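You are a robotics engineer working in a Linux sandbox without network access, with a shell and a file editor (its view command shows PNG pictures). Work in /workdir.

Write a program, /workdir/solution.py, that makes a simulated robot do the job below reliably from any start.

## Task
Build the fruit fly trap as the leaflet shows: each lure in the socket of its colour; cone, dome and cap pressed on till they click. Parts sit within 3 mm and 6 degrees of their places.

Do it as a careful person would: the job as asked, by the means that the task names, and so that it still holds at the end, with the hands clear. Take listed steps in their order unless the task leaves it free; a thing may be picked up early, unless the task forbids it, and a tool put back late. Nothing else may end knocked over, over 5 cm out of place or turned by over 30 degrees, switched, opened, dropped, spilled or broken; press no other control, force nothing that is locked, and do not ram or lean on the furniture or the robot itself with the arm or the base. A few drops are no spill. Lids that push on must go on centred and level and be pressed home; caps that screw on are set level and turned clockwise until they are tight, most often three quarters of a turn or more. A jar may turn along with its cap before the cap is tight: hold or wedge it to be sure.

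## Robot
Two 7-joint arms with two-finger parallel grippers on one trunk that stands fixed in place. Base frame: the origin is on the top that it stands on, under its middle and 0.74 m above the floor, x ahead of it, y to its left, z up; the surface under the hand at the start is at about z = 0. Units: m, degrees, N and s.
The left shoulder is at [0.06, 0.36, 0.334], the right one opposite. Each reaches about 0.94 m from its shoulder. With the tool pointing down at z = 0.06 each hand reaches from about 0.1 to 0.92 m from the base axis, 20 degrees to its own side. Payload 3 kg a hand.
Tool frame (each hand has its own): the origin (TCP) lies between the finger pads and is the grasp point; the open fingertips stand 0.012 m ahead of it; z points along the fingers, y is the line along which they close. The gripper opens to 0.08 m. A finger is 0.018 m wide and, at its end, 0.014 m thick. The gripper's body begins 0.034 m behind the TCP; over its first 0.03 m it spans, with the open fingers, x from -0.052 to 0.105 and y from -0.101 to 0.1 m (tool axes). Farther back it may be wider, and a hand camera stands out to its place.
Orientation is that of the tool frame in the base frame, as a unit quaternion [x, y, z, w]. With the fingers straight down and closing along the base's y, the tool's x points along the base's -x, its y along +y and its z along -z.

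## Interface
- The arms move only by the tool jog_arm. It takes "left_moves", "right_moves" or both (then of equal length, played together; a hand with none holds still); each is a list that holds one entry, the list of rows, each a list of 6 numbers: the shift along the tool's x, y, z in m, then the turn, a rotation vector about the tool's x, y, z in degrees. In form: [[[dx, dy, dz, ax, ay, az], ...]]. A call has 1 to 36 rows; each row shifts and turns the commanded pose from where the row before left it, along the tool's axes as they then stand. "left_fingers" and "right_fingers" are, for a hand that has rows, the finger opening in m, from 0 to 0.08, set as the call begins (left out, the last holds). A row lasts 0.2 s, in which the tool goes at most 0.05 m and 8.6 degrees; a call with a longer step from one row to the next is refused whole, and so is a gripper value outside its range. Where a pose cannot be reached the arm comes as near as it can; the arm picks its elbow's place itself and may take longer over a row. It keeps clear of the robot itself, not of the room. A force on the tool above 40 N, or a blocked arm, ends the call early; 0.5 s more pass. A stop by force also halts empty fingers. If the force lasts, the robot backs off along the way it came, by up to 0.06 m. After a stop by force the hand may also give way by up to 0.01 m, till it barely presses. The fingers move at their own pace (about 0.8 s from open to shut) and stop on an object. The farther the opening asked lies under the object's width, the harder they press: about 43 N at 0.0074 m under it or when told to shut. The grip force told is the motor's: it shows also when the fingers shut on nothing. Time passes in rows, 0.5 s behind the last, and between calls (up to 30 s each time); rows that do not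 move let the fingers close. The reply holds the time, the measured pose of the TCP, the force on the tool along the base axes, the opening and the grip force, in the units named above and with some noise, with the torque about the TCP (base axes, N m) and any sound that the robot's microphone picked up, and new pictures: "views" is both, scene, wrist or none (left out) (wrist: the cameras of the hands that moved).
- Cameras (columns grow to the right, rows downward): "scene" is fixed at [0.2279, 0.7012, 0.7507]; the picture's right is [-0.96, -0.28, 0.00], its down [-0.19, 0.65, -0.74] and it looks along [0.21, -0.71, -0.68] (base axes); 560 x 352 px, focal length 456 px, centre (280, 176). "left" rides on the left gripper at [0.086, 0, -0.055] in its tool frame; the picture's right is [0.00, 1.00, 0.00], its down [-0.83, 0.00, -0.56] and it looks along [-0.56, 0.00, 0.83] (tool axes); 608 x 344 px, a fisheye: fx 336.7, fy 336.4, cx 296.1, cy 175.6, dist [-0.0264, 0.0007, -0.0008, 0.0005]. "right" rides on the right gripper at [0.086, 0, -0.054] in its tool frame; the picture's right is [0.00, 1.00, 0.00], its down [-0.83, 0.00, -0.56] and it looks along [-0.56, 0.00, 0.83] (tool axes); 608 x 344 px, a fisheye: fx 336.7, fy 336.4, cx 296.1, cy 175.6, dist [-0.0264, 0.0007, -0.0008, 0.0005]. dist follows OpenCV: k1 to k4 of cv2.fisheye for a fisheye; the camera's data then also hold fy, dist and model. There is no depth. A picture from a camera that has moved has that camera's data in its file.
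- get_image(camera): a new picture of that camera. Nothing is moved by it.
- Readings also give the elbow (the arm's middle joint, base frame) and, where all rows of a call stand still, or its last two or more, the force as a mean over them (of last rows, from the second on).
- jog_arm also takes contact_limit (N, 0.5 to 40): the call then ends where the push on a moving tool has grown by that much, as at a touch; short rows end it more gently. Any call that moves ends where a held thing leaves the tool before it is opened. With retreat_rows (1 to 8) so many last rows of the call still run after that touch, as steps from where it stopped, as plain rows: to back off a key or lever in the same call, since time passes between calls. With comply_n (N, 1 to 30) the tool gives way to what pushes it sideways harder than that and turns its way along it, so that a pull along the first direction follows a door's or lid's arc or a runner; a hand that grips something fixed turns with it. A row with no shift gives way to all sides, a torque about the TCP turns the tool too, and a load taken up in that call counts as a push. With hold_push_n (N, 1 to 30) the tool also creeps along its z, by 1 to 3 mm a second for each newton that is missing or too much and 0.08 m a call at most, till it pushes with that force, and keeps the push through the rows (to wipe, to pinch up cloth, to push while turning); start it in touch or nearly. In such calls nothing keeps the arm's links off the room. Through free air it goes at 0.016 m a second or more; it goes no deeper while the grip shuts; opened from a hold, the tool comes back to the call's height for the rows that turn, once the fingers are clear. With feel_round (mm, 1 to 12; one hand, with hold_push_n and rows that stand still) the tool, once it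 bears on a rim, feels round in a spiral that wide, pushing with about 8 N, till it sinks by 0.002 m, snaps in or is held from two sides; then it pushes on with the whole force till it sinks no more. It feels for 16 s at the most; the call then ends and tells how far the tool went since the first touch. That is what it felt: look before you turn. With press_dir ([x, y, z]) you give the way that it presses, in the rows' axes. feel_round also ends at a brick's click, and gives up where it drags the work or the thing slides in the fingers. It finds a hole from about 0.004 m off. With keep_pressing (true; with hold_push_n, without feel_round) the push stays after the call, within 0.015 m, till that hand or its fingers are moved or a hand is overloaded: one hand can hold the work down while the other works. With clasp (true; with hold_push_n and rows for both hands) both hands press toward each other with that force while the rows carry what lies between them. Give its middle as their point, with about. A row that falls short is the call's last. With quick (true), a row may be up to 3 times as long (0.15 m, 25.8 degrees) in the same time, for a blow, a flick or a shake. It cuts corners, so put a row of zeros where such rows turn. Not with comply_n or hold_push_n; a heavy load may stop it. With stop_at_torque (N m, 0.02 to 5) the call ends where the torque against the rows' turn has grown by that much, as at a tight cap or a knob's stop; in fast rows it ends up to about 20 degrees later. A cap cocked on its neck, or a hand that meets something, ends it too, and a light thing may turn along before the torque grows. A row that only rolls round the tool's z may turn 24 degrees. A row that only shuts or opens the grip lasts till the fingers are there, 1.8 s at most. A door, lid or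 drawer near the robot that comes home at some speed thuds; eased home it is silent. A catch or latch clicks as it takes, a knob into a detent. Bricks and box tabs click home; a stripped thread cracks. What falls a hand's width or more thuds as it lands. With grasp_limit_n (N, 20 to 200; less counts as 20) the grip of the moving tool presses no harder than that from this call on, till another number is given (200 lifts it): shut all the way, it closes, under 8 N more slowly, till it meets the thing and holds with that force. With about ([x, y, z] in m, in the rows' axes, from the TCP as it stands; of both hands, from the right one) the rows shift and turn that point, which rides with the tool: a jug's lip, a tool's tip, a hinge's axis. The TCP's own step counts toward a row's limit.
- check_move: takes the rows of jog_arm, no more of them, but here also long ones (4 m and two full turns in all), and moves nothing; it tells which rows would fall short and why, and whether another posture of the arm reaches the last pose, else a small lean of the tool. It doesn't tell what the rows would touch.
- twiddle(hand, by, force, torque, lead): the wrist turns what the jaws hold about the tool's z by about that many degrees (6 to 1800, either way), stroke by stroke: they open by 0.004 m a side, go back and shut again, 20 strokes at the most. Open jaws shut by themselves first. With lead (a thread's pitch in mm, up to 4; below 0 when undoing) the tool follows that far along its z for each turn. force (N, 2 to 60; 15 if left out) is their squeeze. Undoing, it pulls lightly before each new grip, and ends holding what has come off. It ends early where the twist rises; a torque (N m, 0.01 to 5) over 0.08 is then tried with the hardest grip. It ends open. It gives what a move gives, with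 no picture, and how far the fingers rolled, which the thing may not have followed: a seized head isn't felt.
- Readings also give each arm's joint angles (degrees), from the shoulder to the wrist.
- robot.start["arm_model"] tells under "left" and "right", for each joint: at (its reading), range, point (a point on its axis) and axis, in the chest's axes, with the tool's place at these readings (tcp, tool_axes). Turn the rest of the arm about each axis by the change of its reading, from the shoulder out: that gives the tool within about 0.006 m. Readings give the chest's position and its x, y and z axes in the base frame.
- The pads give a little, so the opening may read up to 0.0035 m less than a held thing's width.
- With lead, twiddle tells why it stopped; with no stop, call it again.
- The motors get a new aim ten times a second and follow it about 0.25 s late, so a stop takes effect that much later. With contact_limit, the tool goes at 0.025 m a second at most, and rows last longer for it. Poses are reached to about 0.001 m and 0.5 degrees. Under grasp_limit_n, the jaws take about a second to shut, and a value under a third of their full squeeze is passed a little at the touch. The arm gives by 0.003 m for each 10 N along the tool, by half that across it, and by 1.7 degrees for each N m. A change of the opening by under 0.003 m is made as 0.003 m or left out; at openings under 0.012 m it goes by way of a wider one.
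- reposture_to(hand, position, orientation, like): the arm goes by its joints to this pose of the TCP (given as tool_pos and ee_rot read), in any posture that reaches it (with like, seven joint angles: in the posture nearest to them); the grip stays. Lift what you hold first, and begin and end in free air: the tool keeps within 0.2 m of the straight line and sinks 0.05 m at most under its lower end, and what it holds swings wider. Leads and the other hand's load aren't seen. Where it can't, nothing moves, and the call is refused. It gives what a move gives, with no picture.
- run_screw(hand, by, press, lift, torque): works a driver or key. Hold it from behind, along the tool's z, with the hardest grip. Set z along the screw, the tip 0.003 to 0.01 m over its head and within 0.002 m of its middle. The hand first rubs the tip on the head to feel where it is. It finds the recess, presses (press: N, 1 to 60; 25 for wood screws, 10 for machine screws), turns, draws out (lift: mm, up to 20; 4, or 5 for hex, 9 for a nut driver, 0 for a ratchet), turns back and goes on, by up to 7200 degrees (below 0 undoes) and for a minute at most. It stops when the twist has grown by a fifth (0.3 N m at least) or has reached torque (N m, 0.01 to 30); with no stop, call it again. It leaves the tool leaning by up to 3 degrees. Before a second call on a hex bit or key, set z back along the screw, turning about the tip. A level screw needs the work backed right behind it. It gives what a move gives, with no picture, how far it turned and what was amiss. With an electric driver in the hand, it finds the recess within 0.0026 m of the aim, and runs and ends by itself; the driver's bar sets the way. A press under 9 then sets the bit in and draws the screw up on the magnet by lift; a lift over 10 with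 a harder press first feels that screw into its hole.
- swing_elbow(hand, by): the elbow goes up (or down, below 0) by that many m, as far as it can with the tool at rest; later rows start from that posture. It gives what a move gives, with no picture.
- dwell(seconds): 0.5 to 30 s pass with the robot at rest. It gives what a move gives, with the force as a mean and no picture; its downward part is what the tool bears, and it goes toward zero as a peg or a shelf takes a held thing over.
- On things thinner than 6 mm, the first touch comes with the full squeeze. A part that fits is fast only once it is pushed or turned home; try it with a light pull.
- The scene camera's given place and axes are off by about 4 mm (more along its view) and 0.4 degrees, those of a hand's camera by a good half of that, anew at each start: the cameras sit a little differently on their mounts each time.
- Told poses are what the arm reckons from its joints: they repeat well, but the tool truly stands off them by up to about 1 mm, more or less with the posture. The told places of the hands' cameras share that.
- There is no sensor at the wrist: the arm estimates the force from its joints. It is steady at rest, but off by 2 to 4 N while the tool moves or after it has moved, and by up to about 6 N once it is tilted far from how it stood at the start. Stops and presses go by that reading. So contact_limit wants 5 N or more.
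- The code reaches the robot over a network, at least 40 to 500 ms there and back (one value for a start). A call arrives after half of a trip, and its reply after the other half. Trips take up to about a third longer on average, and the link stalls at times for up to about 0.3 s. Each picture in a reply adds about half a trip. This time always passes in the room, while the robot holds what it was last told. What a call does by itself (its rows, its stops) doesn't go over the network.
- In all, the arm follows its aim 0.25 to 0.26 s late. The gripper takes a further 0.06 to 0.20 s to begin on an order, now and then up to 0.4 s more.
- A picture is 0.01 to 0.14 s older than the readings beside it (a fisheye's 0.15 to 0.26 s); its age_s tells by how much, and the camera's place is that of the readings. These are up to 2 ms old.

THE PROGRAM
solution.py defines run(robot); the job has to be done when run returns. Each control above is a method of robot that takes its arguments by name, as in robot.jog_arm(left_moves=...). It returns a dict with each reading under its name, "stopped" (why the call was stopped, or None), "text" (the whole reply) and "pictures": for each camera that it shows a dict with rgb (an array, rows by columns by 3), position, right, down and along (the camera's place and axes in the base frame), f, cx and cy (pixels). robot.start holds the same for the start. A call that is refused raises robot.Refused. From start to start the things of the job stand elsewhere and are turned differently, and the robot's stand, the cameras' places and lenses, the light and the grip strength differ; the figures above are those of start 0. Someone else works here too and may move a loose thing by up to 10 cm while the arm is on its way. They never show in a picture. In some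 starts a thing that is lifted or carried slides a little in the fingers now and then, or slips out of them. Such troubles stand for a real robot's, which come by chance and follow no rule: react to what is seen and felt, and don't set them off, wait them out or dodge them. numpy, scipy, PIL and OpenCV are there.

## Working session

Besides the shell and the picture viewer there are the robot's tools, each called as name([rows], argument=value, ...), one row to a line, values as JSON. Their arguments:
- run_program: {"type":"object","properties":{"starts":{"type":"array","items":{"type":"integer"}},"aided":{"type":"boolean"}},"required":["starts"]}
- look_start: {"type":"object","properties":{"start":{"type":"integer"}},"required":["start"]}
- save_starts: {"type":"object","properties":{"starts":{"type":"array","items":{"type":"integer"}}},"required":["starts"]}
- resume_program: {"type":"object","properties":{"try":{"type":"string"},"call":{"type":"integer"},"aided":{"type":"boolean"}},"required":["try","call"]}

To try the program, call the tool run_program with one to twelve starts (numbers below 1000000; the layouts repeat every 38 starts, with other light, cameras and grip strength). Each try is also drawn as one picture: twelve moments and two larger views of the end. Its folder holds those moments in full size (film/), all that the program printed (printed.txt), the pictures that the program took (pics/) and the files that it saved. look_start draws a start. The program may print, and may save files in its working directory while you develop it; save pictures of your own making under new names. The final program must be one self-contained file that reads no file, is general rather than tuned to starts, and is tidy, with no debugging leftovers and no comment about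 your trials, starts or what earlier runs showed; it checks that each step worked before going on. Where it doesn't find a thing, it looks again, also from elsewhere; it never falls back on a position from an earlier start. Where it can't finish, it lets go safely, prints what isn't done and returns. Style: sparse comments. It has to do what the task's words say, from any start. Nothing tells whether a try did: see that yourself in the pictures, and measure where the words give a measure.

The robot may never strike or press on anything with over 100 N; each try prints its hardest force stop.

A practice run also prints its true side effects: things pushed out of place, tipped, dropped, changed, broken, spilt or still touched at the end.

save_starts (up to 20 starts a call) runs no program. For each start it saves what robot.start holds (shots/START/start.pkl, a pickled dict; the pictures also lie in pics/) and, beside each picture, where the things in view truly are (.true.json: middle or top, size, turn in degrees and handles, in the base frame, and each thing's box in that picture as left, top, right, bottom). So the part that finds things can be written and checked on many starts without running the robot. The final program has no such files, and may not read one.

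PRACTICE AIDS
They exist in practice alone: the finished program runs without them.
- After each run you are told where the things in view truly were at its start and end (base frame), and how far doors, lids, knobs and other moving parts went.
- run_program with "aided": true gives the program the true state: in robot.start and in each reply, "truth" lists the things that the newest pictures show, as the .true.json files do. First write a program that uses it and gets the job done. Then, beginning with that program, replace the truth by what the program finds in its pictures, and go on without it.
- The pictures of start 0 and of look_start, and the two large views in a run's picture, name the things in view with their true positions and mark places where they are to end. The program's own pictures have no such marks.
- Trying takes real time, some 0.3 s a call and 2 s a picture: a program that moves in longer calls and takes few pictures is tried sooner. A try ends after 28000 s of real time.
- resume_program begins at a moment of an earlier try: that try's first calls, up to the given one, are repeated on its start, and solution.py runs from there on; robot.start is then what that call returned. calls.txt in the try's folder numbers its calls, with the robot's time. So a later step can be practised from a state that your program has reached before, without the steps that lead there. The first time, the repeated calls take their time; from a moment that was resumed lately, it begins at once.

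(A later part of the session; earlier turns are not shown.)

View /tmp/m1.png

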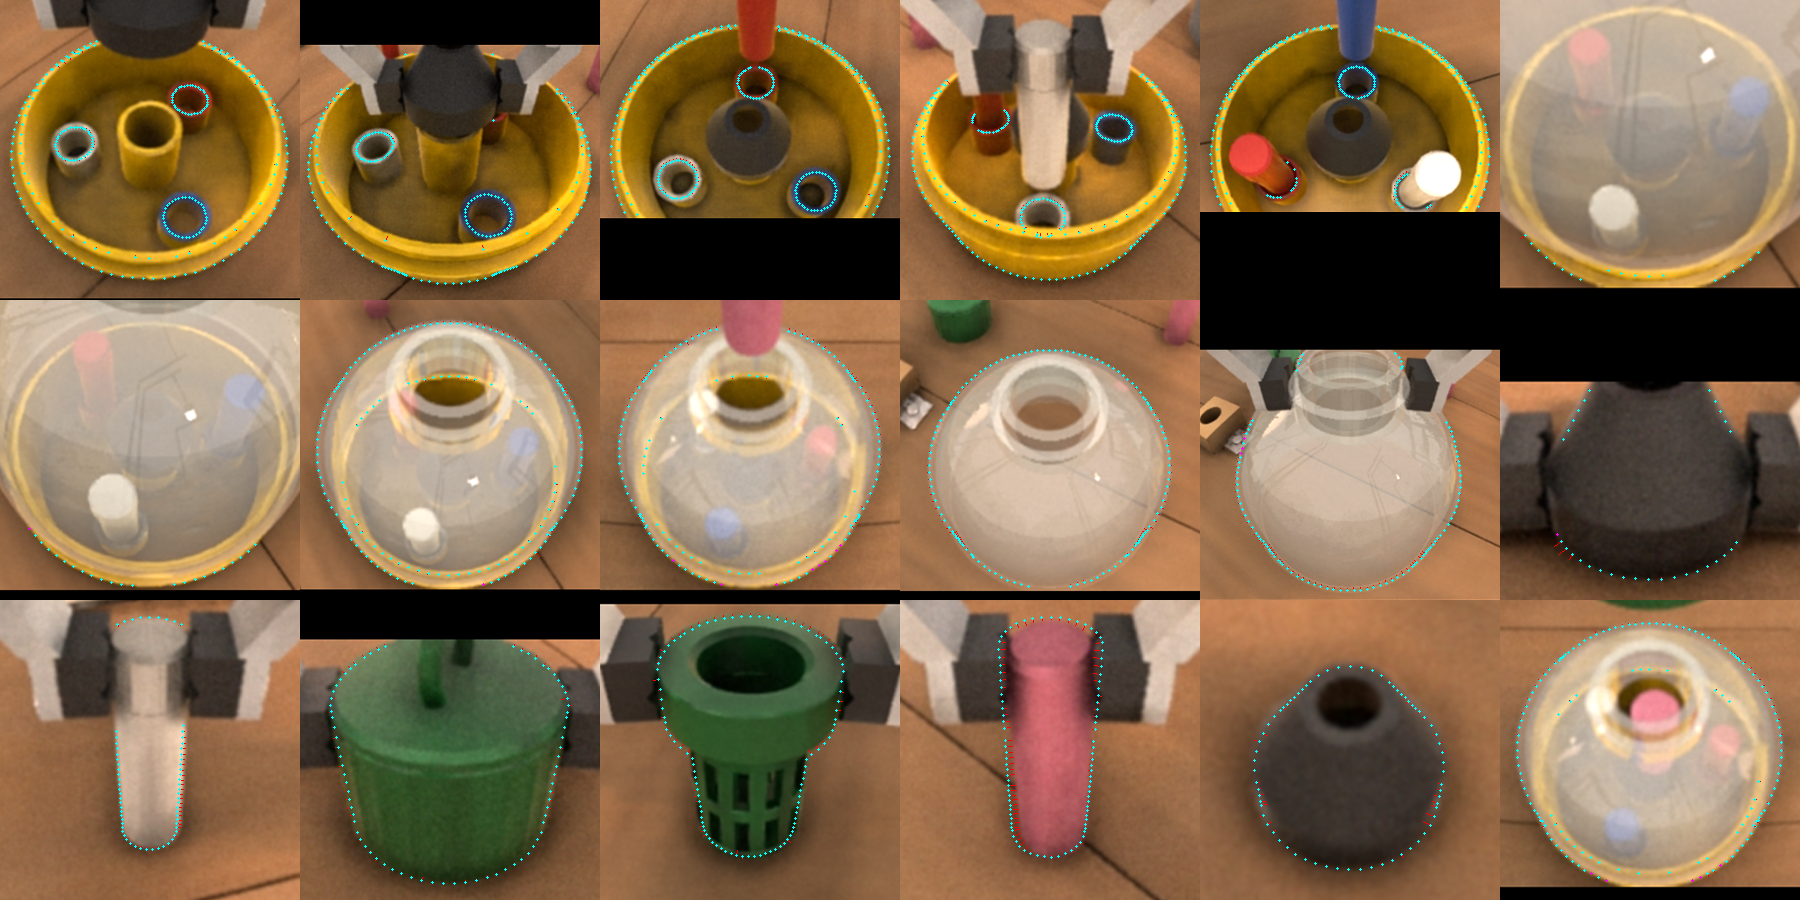

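```bash
cd /workdir && ls -la . src dev runs | head -120 && cat src/a_head.py src/b_arm.py
```

```text
.:
total 60
drwxr-xr-x  8 agent agent  4096 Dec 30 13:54 .
drwxr-xr-x 22 root  root   4096 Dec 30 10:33 ..
drwxr-xr-x  2 agent agent  4096 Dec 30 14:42 dev
-rw-r--r--  1 agent agent   417 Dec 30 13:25 montage.py
drwxr-xr-x  2 agent agent  4096 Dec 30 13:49 pics
drwxr-xr-x 21 agent agent  4096 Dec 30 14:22 runs
drwxr-xr-x 40 agent agent  4096 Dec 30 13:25 shots
-rw-r--r--  1 agent agent 19749 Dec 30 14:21 solution.py
drwxr-xr-x  2 agent agent  4096 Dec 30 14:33 src
drwxr-xr-x  3 agent agent  4096 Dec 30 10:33 start0
-rw-r--r--  1 agent agent   426 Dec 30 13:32 tab.py

dev:
total 120
drwxr-xr-x 2 agent agent 4096 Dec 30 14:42 .
drwxr-xr-x 8 agent agent 4096 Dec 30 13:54 ..
-rw-r--r-- 1 agent agent 1509 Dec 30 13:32 base.py
-rw-r--r-- 1 agent agent 1790 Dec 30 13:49 cam.py
-rw-r--r-- 1 agent agent 2027 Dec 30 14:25 col.py
-rw-r--r-- 1 agent agent  333 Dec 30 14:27 col2.py
-rw-r--r-- 1 agent agent 1985 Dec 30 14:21 cover.py
-rw-r--r-- 1 agent agent  440 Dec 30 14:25 data.py
-rw-r--r-- 1 agent agent 1420 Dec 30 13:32 exp1.py
-rw-r--r-- 1 agent agent 4520 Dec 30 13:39 exp2.py
-rw-r--r-- 1 agent agent 5783 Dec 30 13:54 exp3.py
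-rw-r--r-- 1 agent agent 5755 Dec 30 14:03 exp4.py
-rw-r--r-- 1 agent agent 2260 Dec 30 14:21 exp5.py
-rw-r--r-- 1 agent agent 3123 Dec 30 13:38 kin.py
-rw-r--r-- 1 agent agent  155 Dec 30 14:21 lib.py
-rw-r--r-- 1 agent agent 2953 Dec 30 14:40 load.py
-rw-r--r-- 1 agent agent  505 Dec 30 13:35 mont.py
-rw-r--r-- 1 agent agent 1265 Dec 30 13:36 plot.py
-rw-r--r-- 1 agent agent  489 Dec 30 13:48 pm.py
-rw-r--r-- 1 agent agent 5434 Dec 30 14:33 shape.py
-rw-r--r-- 1 agent agent  297 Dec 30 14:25 sv.py
-rw-r--r-- 1 agent agent  983 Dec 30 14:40 t.py
-rw-r--r-- 1 agent agent  991 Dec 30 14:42 t2.py
-rw-r--r-- 1 agent agent  778 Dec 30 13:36 tab2.py
-rw-r--r-- 1 agent agent  299 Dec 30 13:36 truth.py
-rw-r--r-- 1 agent agent  983 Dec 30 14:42 tsurvey.py

runs:
total 84
drwxr-xr-x 21 agent agent 4096 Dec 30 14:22 .
drwxr-xr-x  8 agent agent 4096 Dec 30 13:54 ..
drwxr-xr-x  3 agent agent 4096 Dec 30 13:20 002_start1
drwxr-xr-x  4 agent agent 4096 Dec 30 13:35 004_start0
drwxr-xr-x  4 agent agent 4096 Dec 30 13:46 005_start0
drwxr-xr-x  4 agent agent 4096 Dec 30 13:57 006_start22
drwxr-xr-x  4 agent agent 4096 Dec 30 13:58 006_start24
drwxr-xr-x  4 agent agent 4096 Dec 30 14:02 006_start7
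drwxr-xr-x  4 agent agent 4096 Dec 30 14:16 007_start7
drwxr-xr-x  4 agent agent 4096 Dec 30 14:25 008_start1
drwxr-xr-x  4 agent agent 4096 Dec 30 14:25 008_start15
drwxr-xr-x  4 agent agent 4096 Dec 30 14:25 008_start17
drwxr-xr-x  4 agent agent 4096 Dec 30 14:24 008_start18
drwxr-xr-x  4 agent agent 4096 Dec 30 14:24 008_start27
drwxr-xr-x  4 agent agent 4096 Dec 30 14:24 008_start3
drwxr-xr-x  4 agent agent 4096 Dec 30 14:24 008_start31
drwxr-xr-x  4 agent agent 4096 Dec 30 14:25 008_start34
drwxr-xr-x  4 agent agent 4096 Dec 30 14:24 008_start35
drwxr-xr-x  4 agent agent 4096 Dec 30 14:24 008_start4
drwxr-xr-x  4 agent agent 4096 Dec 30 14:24 008_start8
drwxr-xr-x  4 agent agent 4096 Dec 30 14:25 008_start9

src:
total 56
drwxr-xr-x 2 agent agent  4096 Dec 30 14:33 .
drwxr-xr-x 8 agent agent  4096 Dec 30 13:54 ..
-rw-r--r-- 1 agent agent  1142 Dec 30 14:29 a_head.py
-rw-r--r-- 1 agent agent  6059 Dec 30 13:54 b_arm.py
-rw-r--r-- 1 agent agent  8163 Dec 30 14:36 c_world.py
-rw-r--r-- 1 agent agent  4071 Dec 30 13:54 d_plan.py
-rw-r--r-- 1 agent agent  6155 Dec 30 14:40 e_view.py
-rw-r--r-- 1 agent agent 13923 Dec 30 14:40 f_fit.py
"""Builds the fruit fly trap: cone, three lures, dome, wick cage, wick, cap."""
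from dataclasses import dataclass, field, replace

import cv2
import numpy as np
from scipy.ndimage import gaussian_filter, gaussian_filter1d
from scipy.sparse.csgraph import dijkstra
from scipy.spatial.transform import Rotation

HANDS = ("left", "right")
UP = np.array([0.0, 0.0, 1.0])
TOOL_DOWN = np.diag([-1.0, 1.0, -1.0])


def norm(v):
    return np.sqrt((np.asarray(v) ** 2).sum(-1))


def unit(v):
    return v / np.maximum(norm(v), 1e-12)[..., None]


def dot(a, b):
    return (a * b).sum(-1)


def turn(axis, degrees):
    return Rotation.from_rotvec(np.multiply.outer(np.radians(degrees), axis)).as_matrix()


def hand_down(yaw=0.0, pitch=0.0):
    return turn(UP, yaw) @ TOOL_DOWN @ turn([0, 1, 0], pitch)


def frame_about(axis):
    """A rotation whose z is the axis and whose y is level."""
    side = np.cross(UP, axis)
    side = unit(side) if norm(side) > 1e-6 else np.array([0.0, 1.0, 0.0])
    return np.column_stack([np.cross(side, axis), side, axis])


def angle_between(a, b):
    return np.degrees(np.arccos(np.clip(dot(a, b), -1, 1)))


# ---------------------------------------------------------------- arms

# The chain is the right arm's; the left arm is its mirror image.
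UPPER_ARM, FOREARM, ELBOW_SET, WRIST_SET, TOOL_LENGTH = 0.316, 0.384, 0.0825, 0.088, 0.207
SHOULDER = np.array([0.06, -0.36, 0.334])
CHAIN = [(0, 0, 0), (0, 0, -1), (0, UPPER_ARM, 1), (ELBOW_SET, 0, 1),
         (-ELBOW_SET, FOREARM, -1), (0, 0, 1), (WRIST_SET, TOOL_LENGTH, 1)]
MIRROR = {"left": np.array([1.0, -1.0, 1.0]), "right": np.ones(3)}
READING_SIGN = np.array([1, 1, 1, -1, 1, -1, 1])
READING_ZERO = np.array([0, 0, 0, 0, 0, 180, 180])
Q_LOW = np.radians([-164, -99, -164, -174, -164, 1, -29])
Q_HIGH = np.radians([164, 99, 164, -6, 164, 213, 299])
PARKED = np.radians([-25, -30, 0, -105, 0, 80, 155])

# Spheres (x, y, z, radius) that fill each link, in the link's frame.
LINK_SPHERES = [
    [(0, -.075, 0, .058), (0, -.03, 0, .058), (0, -.025, -.065, .056), (0, 0, -.12, .058), (0, 0, -.17, .058)],
    [(0, 0, .03, .058), (0, 0, .075, .058), (0, -.065, .025, .056), (0, -.12, 0, .058), (0, -.17, 0, .058)],
    [(0, 0, -.1, .058), (.025, .015, -.06, .055), (.08, .06, 0, .053), (.08, .02, 0, .053)],
    [(0, 0, .02, .053), (0, 0, .06, .053), (-.055, .05, .02, .055), (-.0825, .1, 0, .058)],
    [(0, 0, -.23, .058), (0, .025, -.19, .052), (0, .06, -.145, .038), (0, .08, -.105, .034),
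     (0, .087, -.06, .04), (0, .08, 0, .05), (0, .04, 0, .05)],
    [(0, 0, -.005, .05), (.045, 0, 0, .05), (.088, .035, 0, .05), (.088, -.015, 0, .046)],
    [(0, 0, -.135, .048), (-.02, -.066, -.128, .025), (.02, -.066, -.128, .025), (0, 0, -.1, .038)],
]
LINK_OF = np.concatenate([[i] * len(spheres) for i, spheres in enumerate(LINK_SPHERES)])
LINK_BALLS = np.concatenate(LINK_SPHERES)
HAND_BODY = np.array(
    [(x, y, -.043, .009) for x in (-.012, .012) for y in np.linspace(-.093, .093, 17)]
    + [(0, y, z, .023) for z in (-.062, -.092) for y in np.linspace(-.082, .082, 7)]
    + [(-.041, y, z, .015) for y in (-.01, .01) for z in (-.056, -.07)]
    + [(.092, y, -.065, .02) for y in (-.009, .009)] + [(.065, 0, -.078, .012), (.043, 0, -.087, .012)])


def finger_spheres(opening):
    half = ([(x, y, z, .005) for x in (-.004, .004) for y in (.005, .01) for z in (.007, -.001)]
            + [(0, .014, -.012, .009), (0, .018, -.024, .01)])
    return np.array([(x, side * (y + opening / 2), z, r) for side in (-1, 1) for x, y, z, r in half])


def carried(spheres, p, R):
    """Centres (n, m, 3) of spheres that ride on the frames p, R."""
    return p[:, None] + spheres[:, :3] @ R.transpose(0, 2, 1)


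def link_frames(hand, q):
    q = np.atleast_2d(q)
    x, y, z = (np.tile(e, (len(q), 1)) for e in np.eye(3))
    p, places, axes = SHOULDER, [], []
    for i, (a, d, twist) in enumerate(CHAIN):
        if twist:
            y, z = twist * z, -twist * y
        p = p + a * x + d * z
        c, s = np.cos(q[:, i:i + 1]), np.sin(q[:, i:i + 1])
        x, y = c * x + s * y, c * y - s * x
        places.append(p)
        axes.append(np.stack([x, y, z], -1))
    return np.stack(places, 1) * MIRROR[hand], np.stack(axes, 1) * MIRROR[hand][:, None]


def tool_pose(hand, q):
    places, axes = link_frames(hand, q)
    return places[:, -1], axes[:, -1] * MIRROR[hand]


def link_centres(hand, q):
    places, axes = link_frames(hand, q)
    return places[:, LINK_OF] + (axes[:, LINK_OF] @ LINK_BALLS[:, :3, None])[..., 0]


def robot_spheres(hand, q, opening):
    """Centres and radii of one whole arm."""
    tool = np.vstack([HAND_BODY, finger_spheres(opening)])
    centres = np.vstack([link_centres(hand, q)[0], carried(tool, *tool_pose(hand, q))[0]])
    return centres, np.r_[LINK_BALLS[:, 3], tool[:, 3]]


def inverse_kinematics(hand, p, R, q7):
    """Postures (n, 4 k, 7) for n poses and k angles of the last joint; NaN where there is none."""
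    m = MIRROR[hand]
    p, R = (p * m)[:, None], (R * m * m[:, None])[:, None]
    q7 = np.broadcast_to(q7, (len(p), np.shape(q7)[-1]))
    x6 = R[..., 0] * np.cos(q7)[..., None] - R[..., 1] * np.sin(q7)[..., None]
    y6 = -R[..., 2]
    span = p + TOOL_LENGTH * y6 - WRIST_SET * x6 - SHOULDER
    upper, fore = np.hypot(UPPER_ARM, ELBOW_SET), np.hypot(FOREARM, ELBOW_SET)
    found = []
    with np.errstate(invalid="ignore"):
        q4 = (np.arccos((upper ** 2 + fore ** 2 - dot(span, span)) / (2 * upper * fore))
              + np.arctan2(UPPER_ARM, ELBOW_SET) + np.arctan2(FOREARM, ELBOW_SET) - 2 * np.pi)
        c4, s4 = np.cos(q4)[..., None], np.sin(q4)[..., None]
        along = FOREARM - ELBOW_SET * s4 + UPPER_ARM * c4
        across = ELBOW_SET * (c4 - 1) + UPPER_ARM * s4
        a, b = dot(span, x6), dot(span, y6)
        for wrist in (1, -1):
            q6 = (np.arctan2(a, b) + wrist * np.arccos(along[..., 0] / np.hypot(a, b)) + 1) % (2 * np.pi) - 1
            c6, s6 = np.cos(q6)[..., None], np.sin(q6)[..., None]
            z5, x5 = x6 * s6 + y6 * c6, x6 * c6 - y6 * s6
            x4 = unit((span - along * z5) * np.sign(across))
            q5 = np.arctan2(-dot(x5, np.cross(x4, z5)), dot(x5, x4))
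            x3, z3 = x4 * c4 - z5 * s4, x4 * s4 + z5 * c4
            for shoulder in (1, -1):
                q1 = np.arctan2(shoulder * z3[..., 1], shoulder * z3[..., 0])
                q2 = shoulder * np.arccos(z3[..., 2])
                z2 = np.stack([-np.sin(q1), np.cos(q1), 0 * q1], -1)
                q3 = np.arctan2(dot(x3, z2), dot(x3, np.cross(z2, z3)))
                found.append(np.stack([q1, q2, q3, q4, q5, q6, q7], -1))
    return np.concatenate(found, 1)


def posture_cost(q):
    """Low for an upright arm that is far from its joint limits; infinite outside them."""
    room = np.degrees(np.minimum(q - Q_LOW, Q_HIGH - q))
    tight = np.maximum(0, 1 - room / [25, 20, 25, 12, 25, 20, 25]) ** 2
    stretched = np.maximum(0, np.degrees(q[..., 3]) + 45) / 15
    twisted = 0.25 * q[..., 2] ** 2 + 0.3 * q[..., 4] ** 2 + 0.1 * q[..., 0] ** 2
    cost = 4 * tight.sum(-1) + stretched ** 2 + twisted + np.maximum(0, np.abs(q[..., 1]) - 1.2) * 2
    return np.where((room > 2.5).all(-1), cost, np.inf)
```

```bash
cd /workdir && cat src/c_world.py src/d_plan.py
```

```text
# ---------------------------------------------------------------- parts and obstacles

BOWL, CONE, DOME, CAGE, WICK, CAP = "bowl", "cone", "dome", "cage", "wick", "cap"
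TRAP = "trap"  # the bowl with the dome on
RED, WHITE, BLUE = "red lure", "white lure", "blue lure"
LURES = (RED, WHITE, BLUE)
SOCKET_ANGLE = {RED: 90, WHITE: 210, BLUE: 330}
SOCKET_CIRCLE = 0.040

COLOUR = {BOWL: "yellow", CONE: "black", DOME: "pale", CAGE: "green", WICK: "pink", CAP: "green",
          RED: "red", WHITE: "pale", BLUE: "blue", TRAP: "other"}

# Each part's outline (radius, height), from the rim of its underside to the rim of its top.
OUTLINE = {name: np.array(outline) / 1000 for name, outline in {
    BOWL: [(61.8, 0), (68, 39.2), (67.7, 40.2), (62, 40.5), (62, 48)],
    CONE: [(18.6, 0), (18.7, 10.5), (8.7, 30)],
    DOME: [(66, 0), (65.8, 10), (64, 48), (54, 67), (38, 78.5), (23.5, 85), (23.5, 100), (19.5, 100.3), (19.5, 108)],
    CAGE: [(13, 0), (14.2, 39.5), (18.8, 39.8), (18.8, 52.5), (17, 54)],
    WICK: [(10.1, 0), (10.1, 59.5)],
    CAP: [(24, 0), (24.2, 34.5), (22, 36.5)],
    **{lure: [(7.7, 0), (7.7, 50.5), (8.6, 50.7), (8.6, 63.5)] for lure in LURES},
}.items()}
OUTLINE[TRAP] = np.vstack([OUTLINE[BOWL][:3], OUTLINE[DOME] + [0, .0404]])

# The leans of its axis, in degrees, at which a part can rest on the table.
LEANS = {BOWL: [0], TRAP: [0], CONE: [0, 90, 120, 180], DOME: [0, 91, 180], CAGE: [0, 84, 180], WICK: [0, 90],
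         CAP: [0, 90, 140], **{lure: [0, 89] for lure in LURES}}

# Each part as stacked rings (inner radius, outer radius, bottom, top).
BULK = {
    BOWL: [(.058, .068, 0, .048), (0, .052, 0, .025), (0, .015, 0, .045)],
    CONE: [(0, .019, 0, .014), (0, .017, 0, .022), (0, .013, 0, .030)],
    DOME: [(0, .067, 0, .058), (0, .061, 0, .068), (0, .055, 0, .075), (0, .045, 0, .081),
           (0, .033, 0, .086), (0, .0245, 0, .108)],
    CAGE: [(0, .019, .040, .054), (0, .015, 0, .054)],
    WICK: [(0, .010, 0, .060)],
    CAP: [(0, .0245, 0, .037), (0, .013, 0, .057)],
    **{lure: [(0, .0085, 0, .064)] for lure in LURES},
}
BULK[TRAP] = [(0, .068, 0, .041)] + [(0, radius, .04, top + .04) for _, radius, _, top in BULK[DOME]]


@dataclass
class Pose:
    """Where a round part is: the middle of its underside, its axis and, for the bowl, its turn."""
    foot: np.ndarray
    axis: np.ndarray = field(default_factory=UP.copy)
    yaw: float = 0.0

    def at(self, height):
        return self.foot + height * self.axis

    def into_base(self, p, R):
        return replace(self, foot=p + R @ self.foot, axis=R @ self.axis)

    def into_tool(self, p, R):
        return replace(self, foot=R.T @ (self.foot - p), axis=R.T @ self.axis)


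def resting(name, spot, lean=0.0, heading=0.0):
    """The part at rest on the table with its middle over the spot."""
    axis = turn(UP, heading) @ turn([0, 1, 0], lean) @ UP
    radius, height = np.vstack([OUTLINE[name], [(.003, BULK[name][-1][3])] * (name == CAP) or OUTLINE[name]]).T
    foot = np.array([*spot[:2], 0]) - axis * OUTLINE[name][-1, 1] / 2
    foot[2] = (radius * np.hypot(*axis[:2]) - height * axis[2]).max()
    return Pose(foot, axis)


def middle(name, pose):
    return pose.at(OUTLINE[name][-1, 1] / 2)


def socket(bowl, lure):
    return bowl.foot + turn(UP, bowl.yaw + SOCKET_ANGLE[lure]) @ [SOCKET_CIRCLE, 0, 0]


def load_spheres(name, pose):
    """Spheres that wrap a held part."""
    if name == DOME:
        ring = np.linspace(0, 2 * np.pi, 16, endpoint=False)
        balls = [(.052 * np.cos(a), .052 * np.sin(a), z, .017) for a in ring for z in (.014, .045)]
        balls.append((0, 0, .045, .045))
    else:
        radius, height = np.max(BULK[name], 0)[[1, 3]]
        balls = [(0, 0, z, radius * 1.1) for z in np.linspace(.7 * radius, height - radius, 6)]
    balls = np.array(balls)
    return np.column_stack([pose.foot + balls[:, :3] @ frame_about(pose.axis).T, balls[:, 3]])


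def box(centre, half, R=np.eye(3)):
    return np.array(centre, float), np.array(half, float), R


# The robot's own feet and the camera post between them.
POST = Pose(np.array([-.01, 0, .1]), unit(np.array([-.155, 0, .71])))
FIXED_RINGS = [(Pose(np.zeros(3)), (0, .052, 0, .09)), (POST, (0, .022, 0, .95))] + [
    (Pose(SHOULDER * MIRROR[hand] * [1, 1, 0]), ring)
    for hand in HANDS for ring in ((0, .076, 0, .08), (0, .062, 0, .15))]
FIXED_BOXES = [box([-.018, 0, .098], [.095, .032, .02]), box([-.12, 0, .9], [.07, .1, .07])] + [
    box(np.array(centre) * MIRROR[hand], half) for hand in HANDS
    for centre, half in (([-.005, -.36, .012], [.095, .095, .014]), ([-.01, -.36, .04], [.075, .07, .045]))]
ROOM_FRONT, ROOM_SIDE, ROOM_LOW = 0.86, 0.88, 0.42


class Obstacles:
    """Distances to all that one arm has to keep clear of."""

    def __init__(self, parts, boxes, other_arm):
        rings = [(pose, ring) for name, pose in parts.items() for ring in BULK[name]]
        self.rings = [(pose, ring, 0.0) for pose, ring in rings] + [(pose, ring, .008) for pose, ring in FIXED_RINGS]
        self.boxes = [(*b, 0.0) for b in boxes] + [(*b, .008) for b in FIXED_BOXES]
        self.other_arm = other_arm

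    def distance(self, X, radii):
        """Least gap of each row of spheres (n, m, 3), the table left out."""
        gap = np.minimum(ROOM_FRONT - X[..., 0], np.maximum(ROOM_SIDE - np.abs(X[..., 1]), X[..., 2] - ROOM_LOW))
        low, high = X.min((0, 1)) - .13, X.max((0, 1)) + .13
        for pose, (inner, outer, bottom, top), pad in self.rings:
            ends = np.array([pose.at(bottom), pose.at(top)])
            if (ends.min(0) - outer > high).any() or (ends.max(0) + outer < low).any():
                continue
            d = X - pose.foot
            z = d @ pose.axis
            r = np.sqrt(np.maximum(dot(d, d) - z * z, 0))
            out = np.hypot(np.maximum(np.maximum(r - outer, inner - r), 0),
                           np.maximum(np.maximum(z - top, bottom - z), 0))
            gap = np.minimum(gap, out - pad)
        for centre, half, R, pad in self.boxes:
            reach = np.abs(R) @ half
            if (centre - reach < high).all() and (centre + reach > low).all():
                gap = np.minimum(gap, norm(np.maximum(np.abs((X - centre) @ R) - half, 0)) - pad)
        centres, sizes = self.other_arm
        near = ((centres + sizes[:, None] > low) & (centres - sizes[:, None] < high)).all(1)
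        if near.any():
            gap = np.minimum(gap, (pair_distances(X, centres[near]) - sizes[near]).min(-1) - .015)
        return (gap - radii).min(-1)

    def hand_gap(self, p, R, opening, load=None):
        """Clearance of the hand, and of what it holds, at the poses p, R."""
        fingers = finger_spheres(opening)
        spheres = np.vstack([HAND_BODY, fingers] + ([] if load is None else [load]))
        X = carried(spheres, p, R)
        height = X[..., 2] - spheres[:, 3]
        height[:, :len(HAND_BODY)] -= .004
        height[:, len(HAND_BODY):] += .012  # fingertips and load work right down to the table
        return np.minimum(self.distance(X, spheres[:, 3]), height.min(1))

    def arm_gap(self, hand, q, load=None):
        """Clearance of the links from the room and of the arm from itself."""
        X, radii = link_centres(hand, q), LINK_BALLS[:, 3]
        moving, root, far = LINK_OF >= 2, LINK_OF <= 1, LINK_OF >= 4
        gap = self.distance(X[:, moving], radii[moving]) - .008
        gap = np.minimum(gap, (X[:, moving, 2] - radii[moving]).min(1) - .04)
        tool = np.vstack([HAND_BODY[::2], finger_spheres(.06)[::5]] + ([] if load is None else [load]))
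        T = carried(tool, *tool_pose(hand, q))
        pairs = [(X[:, far], radii[far], root, .004), (T, tool[:, 3], LINK_OF <= 2, .008),
                 (T, tool[:, 3], (LINK_OF == 3) | (LINK_OF == 4), 0.0)]
        for centres, sizes, others, pad in pairs:
            apart = pair_distances(centres, X[:, others]) - sizes[:, None] - radii[others]
            gap = np.minimum(gap, apart.min((1, 2)) - pad)
        return gap


def pair_distances(A, B):
    squares = dot(A, A)[..., None] + dot(B, B)[..., None, :] - 2 * A @ np.swapaxes(B, -1, -2)
    return np.sqrt(np.maximum(squares, 0))


# ---------------------------------------------------------------- planning

LAST_JOINT = np.linspace(Q_LOW[6], Q_HIGH[6], 66)


def gap_cost(gap, least, easy):
    return np.where(gap > least, 5 * np.maximum(0, (easy - gap) / (easy - least)) ** 2, np.inf)


def best_postures(hand, obstacles, p, R, near=None, pull=0.1, load=None, tries=5):
    """The best free posture for each pose, and its cost."""
    n = len(p)
    close = near is not None and pull >= 1
    q7 = near[:, 6:] + np.radians(np.linspace(-30, 30, 25)) if close else LAST_JOINT
    Q = inverse_kinematics(hand, p, R, q7)
    cost = posture_cost(Q)
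    if near is not None:
        cost = cost + pull * np.nan_to_num(((Q - near[:, None]) ** 2).sum(-1))
    order = np.argsort(cost, 1)[:, (np.arange(tries) ** 1.6).astype(int)]
    Q, cost = np.take_along_axis(Q, order[..., None], 1), np.take_along_axis(cost, order, 1)
    valid = np.isfinite(cost)
    if valid.any():
        cost[valid] += gap_cost(obstacles.arm_gap(hand, Q[valid], load), .003, .03)
    best = cost.argmin(1)
    return np.nan_to_num(Q[np.arange(n), best]), cost[np.arange(n), best]


def posture_along(hand, obstacles, p, R, shifts, near=None, load=None):
    """Postures at the poses p and, one from the other, at the poses shifted from them; the worst cost."""
    q, cost = best_postures(hand, obstacles, p, R, near, load=load)
    chain = [q]
    for shift in shifts:
        q, step = best_postures(hand, obstacles, p + shift, R, chain[-1], 2.0, load)
        cost = np.maximum(cost, step)
        chain.append(q)
    return chain, cost


def find_route(hand, obstacles, start, goal, opening, load, rng, barred=()):
    """Joint waypoints from start to goal, by a lazily checked roadmap; None if there is no way."""
    def gaps(q):
        p, R = tool_pose(hand, q)
        return np.minimum(obstacles.hand_gap(p, R, opening, load), obstacles.arm_gap(hand, q, load) + .012)

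    ends = np.array([start, goal])
    end_p, end_R = tool_pose(hand, ends)
    end_gap = gaps(ends) - .004

    def free(q):
        p, R = tool_pose(hand, q)
        away = norm(p[:, None] - end_p) + .15 * norm((R[:, None] - end_R).reshape(len(q), 2, 9))
        return gaps(q) > np.minimum(.03, (end_gap + .12 * away).min(1))

    def passable(a, b):
        if any(np.abs(a - u).max() + np.abs(b - v).max() < .15 for u, v in barred):
            return False
        share = np.linspace(0, 1, 3 + int(np.abs(b - a).sum() / .06))[:, None]
        q = a + (b - a) * share
        p = tool_pose(hand, q)[0]
        stray = norm(p - p[0] - (p[-1] - p[0]) * share).max()
        return stray < .14 and p[:, 2].min() > min(p[0, 2], p[-1, 2]) - .03 and free(q).all()

    if passable(start, goal):
        return [goal]
    nodes = [start, goal]
    for rise in (.04, .08, .14, .22):
        q, cost = best_postures(hand, obstacles, end_p + rise * UP, end_R, ends, 1.0, load)
        nodes += list(q[np.isfinite(cost)])
    seeds = np.array(nodes + [PARKED])
    for spread in (.12, .3, .5):
        a, b = seeds[rng.integers(len(seeds), size=(2, 110))]
        q = a + (b - a) * rng.random((110, 1)) + rng.normal(0, spread, (110, 7))
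        q = q[np.isfinite(posture_cost(q))]
        nodes += list(q[free(q)])
        N = np.array(nodes)
        p = tool_pose(hand, N)[0]
        length = (norm((N[:, None] - N) * [1, 1, .7, .8, .5, .5, .25]) + 3 * norm(p[:, None] - p) + .25
                  + .6 * (p[:, None, 2] + p[:, 2]))
        checked = set()
        for _ in range(250):
            total, before = dijkstra(length, indices=0, return_predecessors=True)
            if not np.isfinite(total[1]):
                break
            path = [1]
            while path[0]:
                path.insert(0, before[path[0]])
            for edge in zip(path, path[1:]):
                if edge not in checked and not passable(N[edge[0]], N[edge[1]]):
                    length[edge] = length[edge[::-1]] = np.inf
                    break
                checked.add(edge)
            else:
                return list(N[path[1:]])
    return None
```

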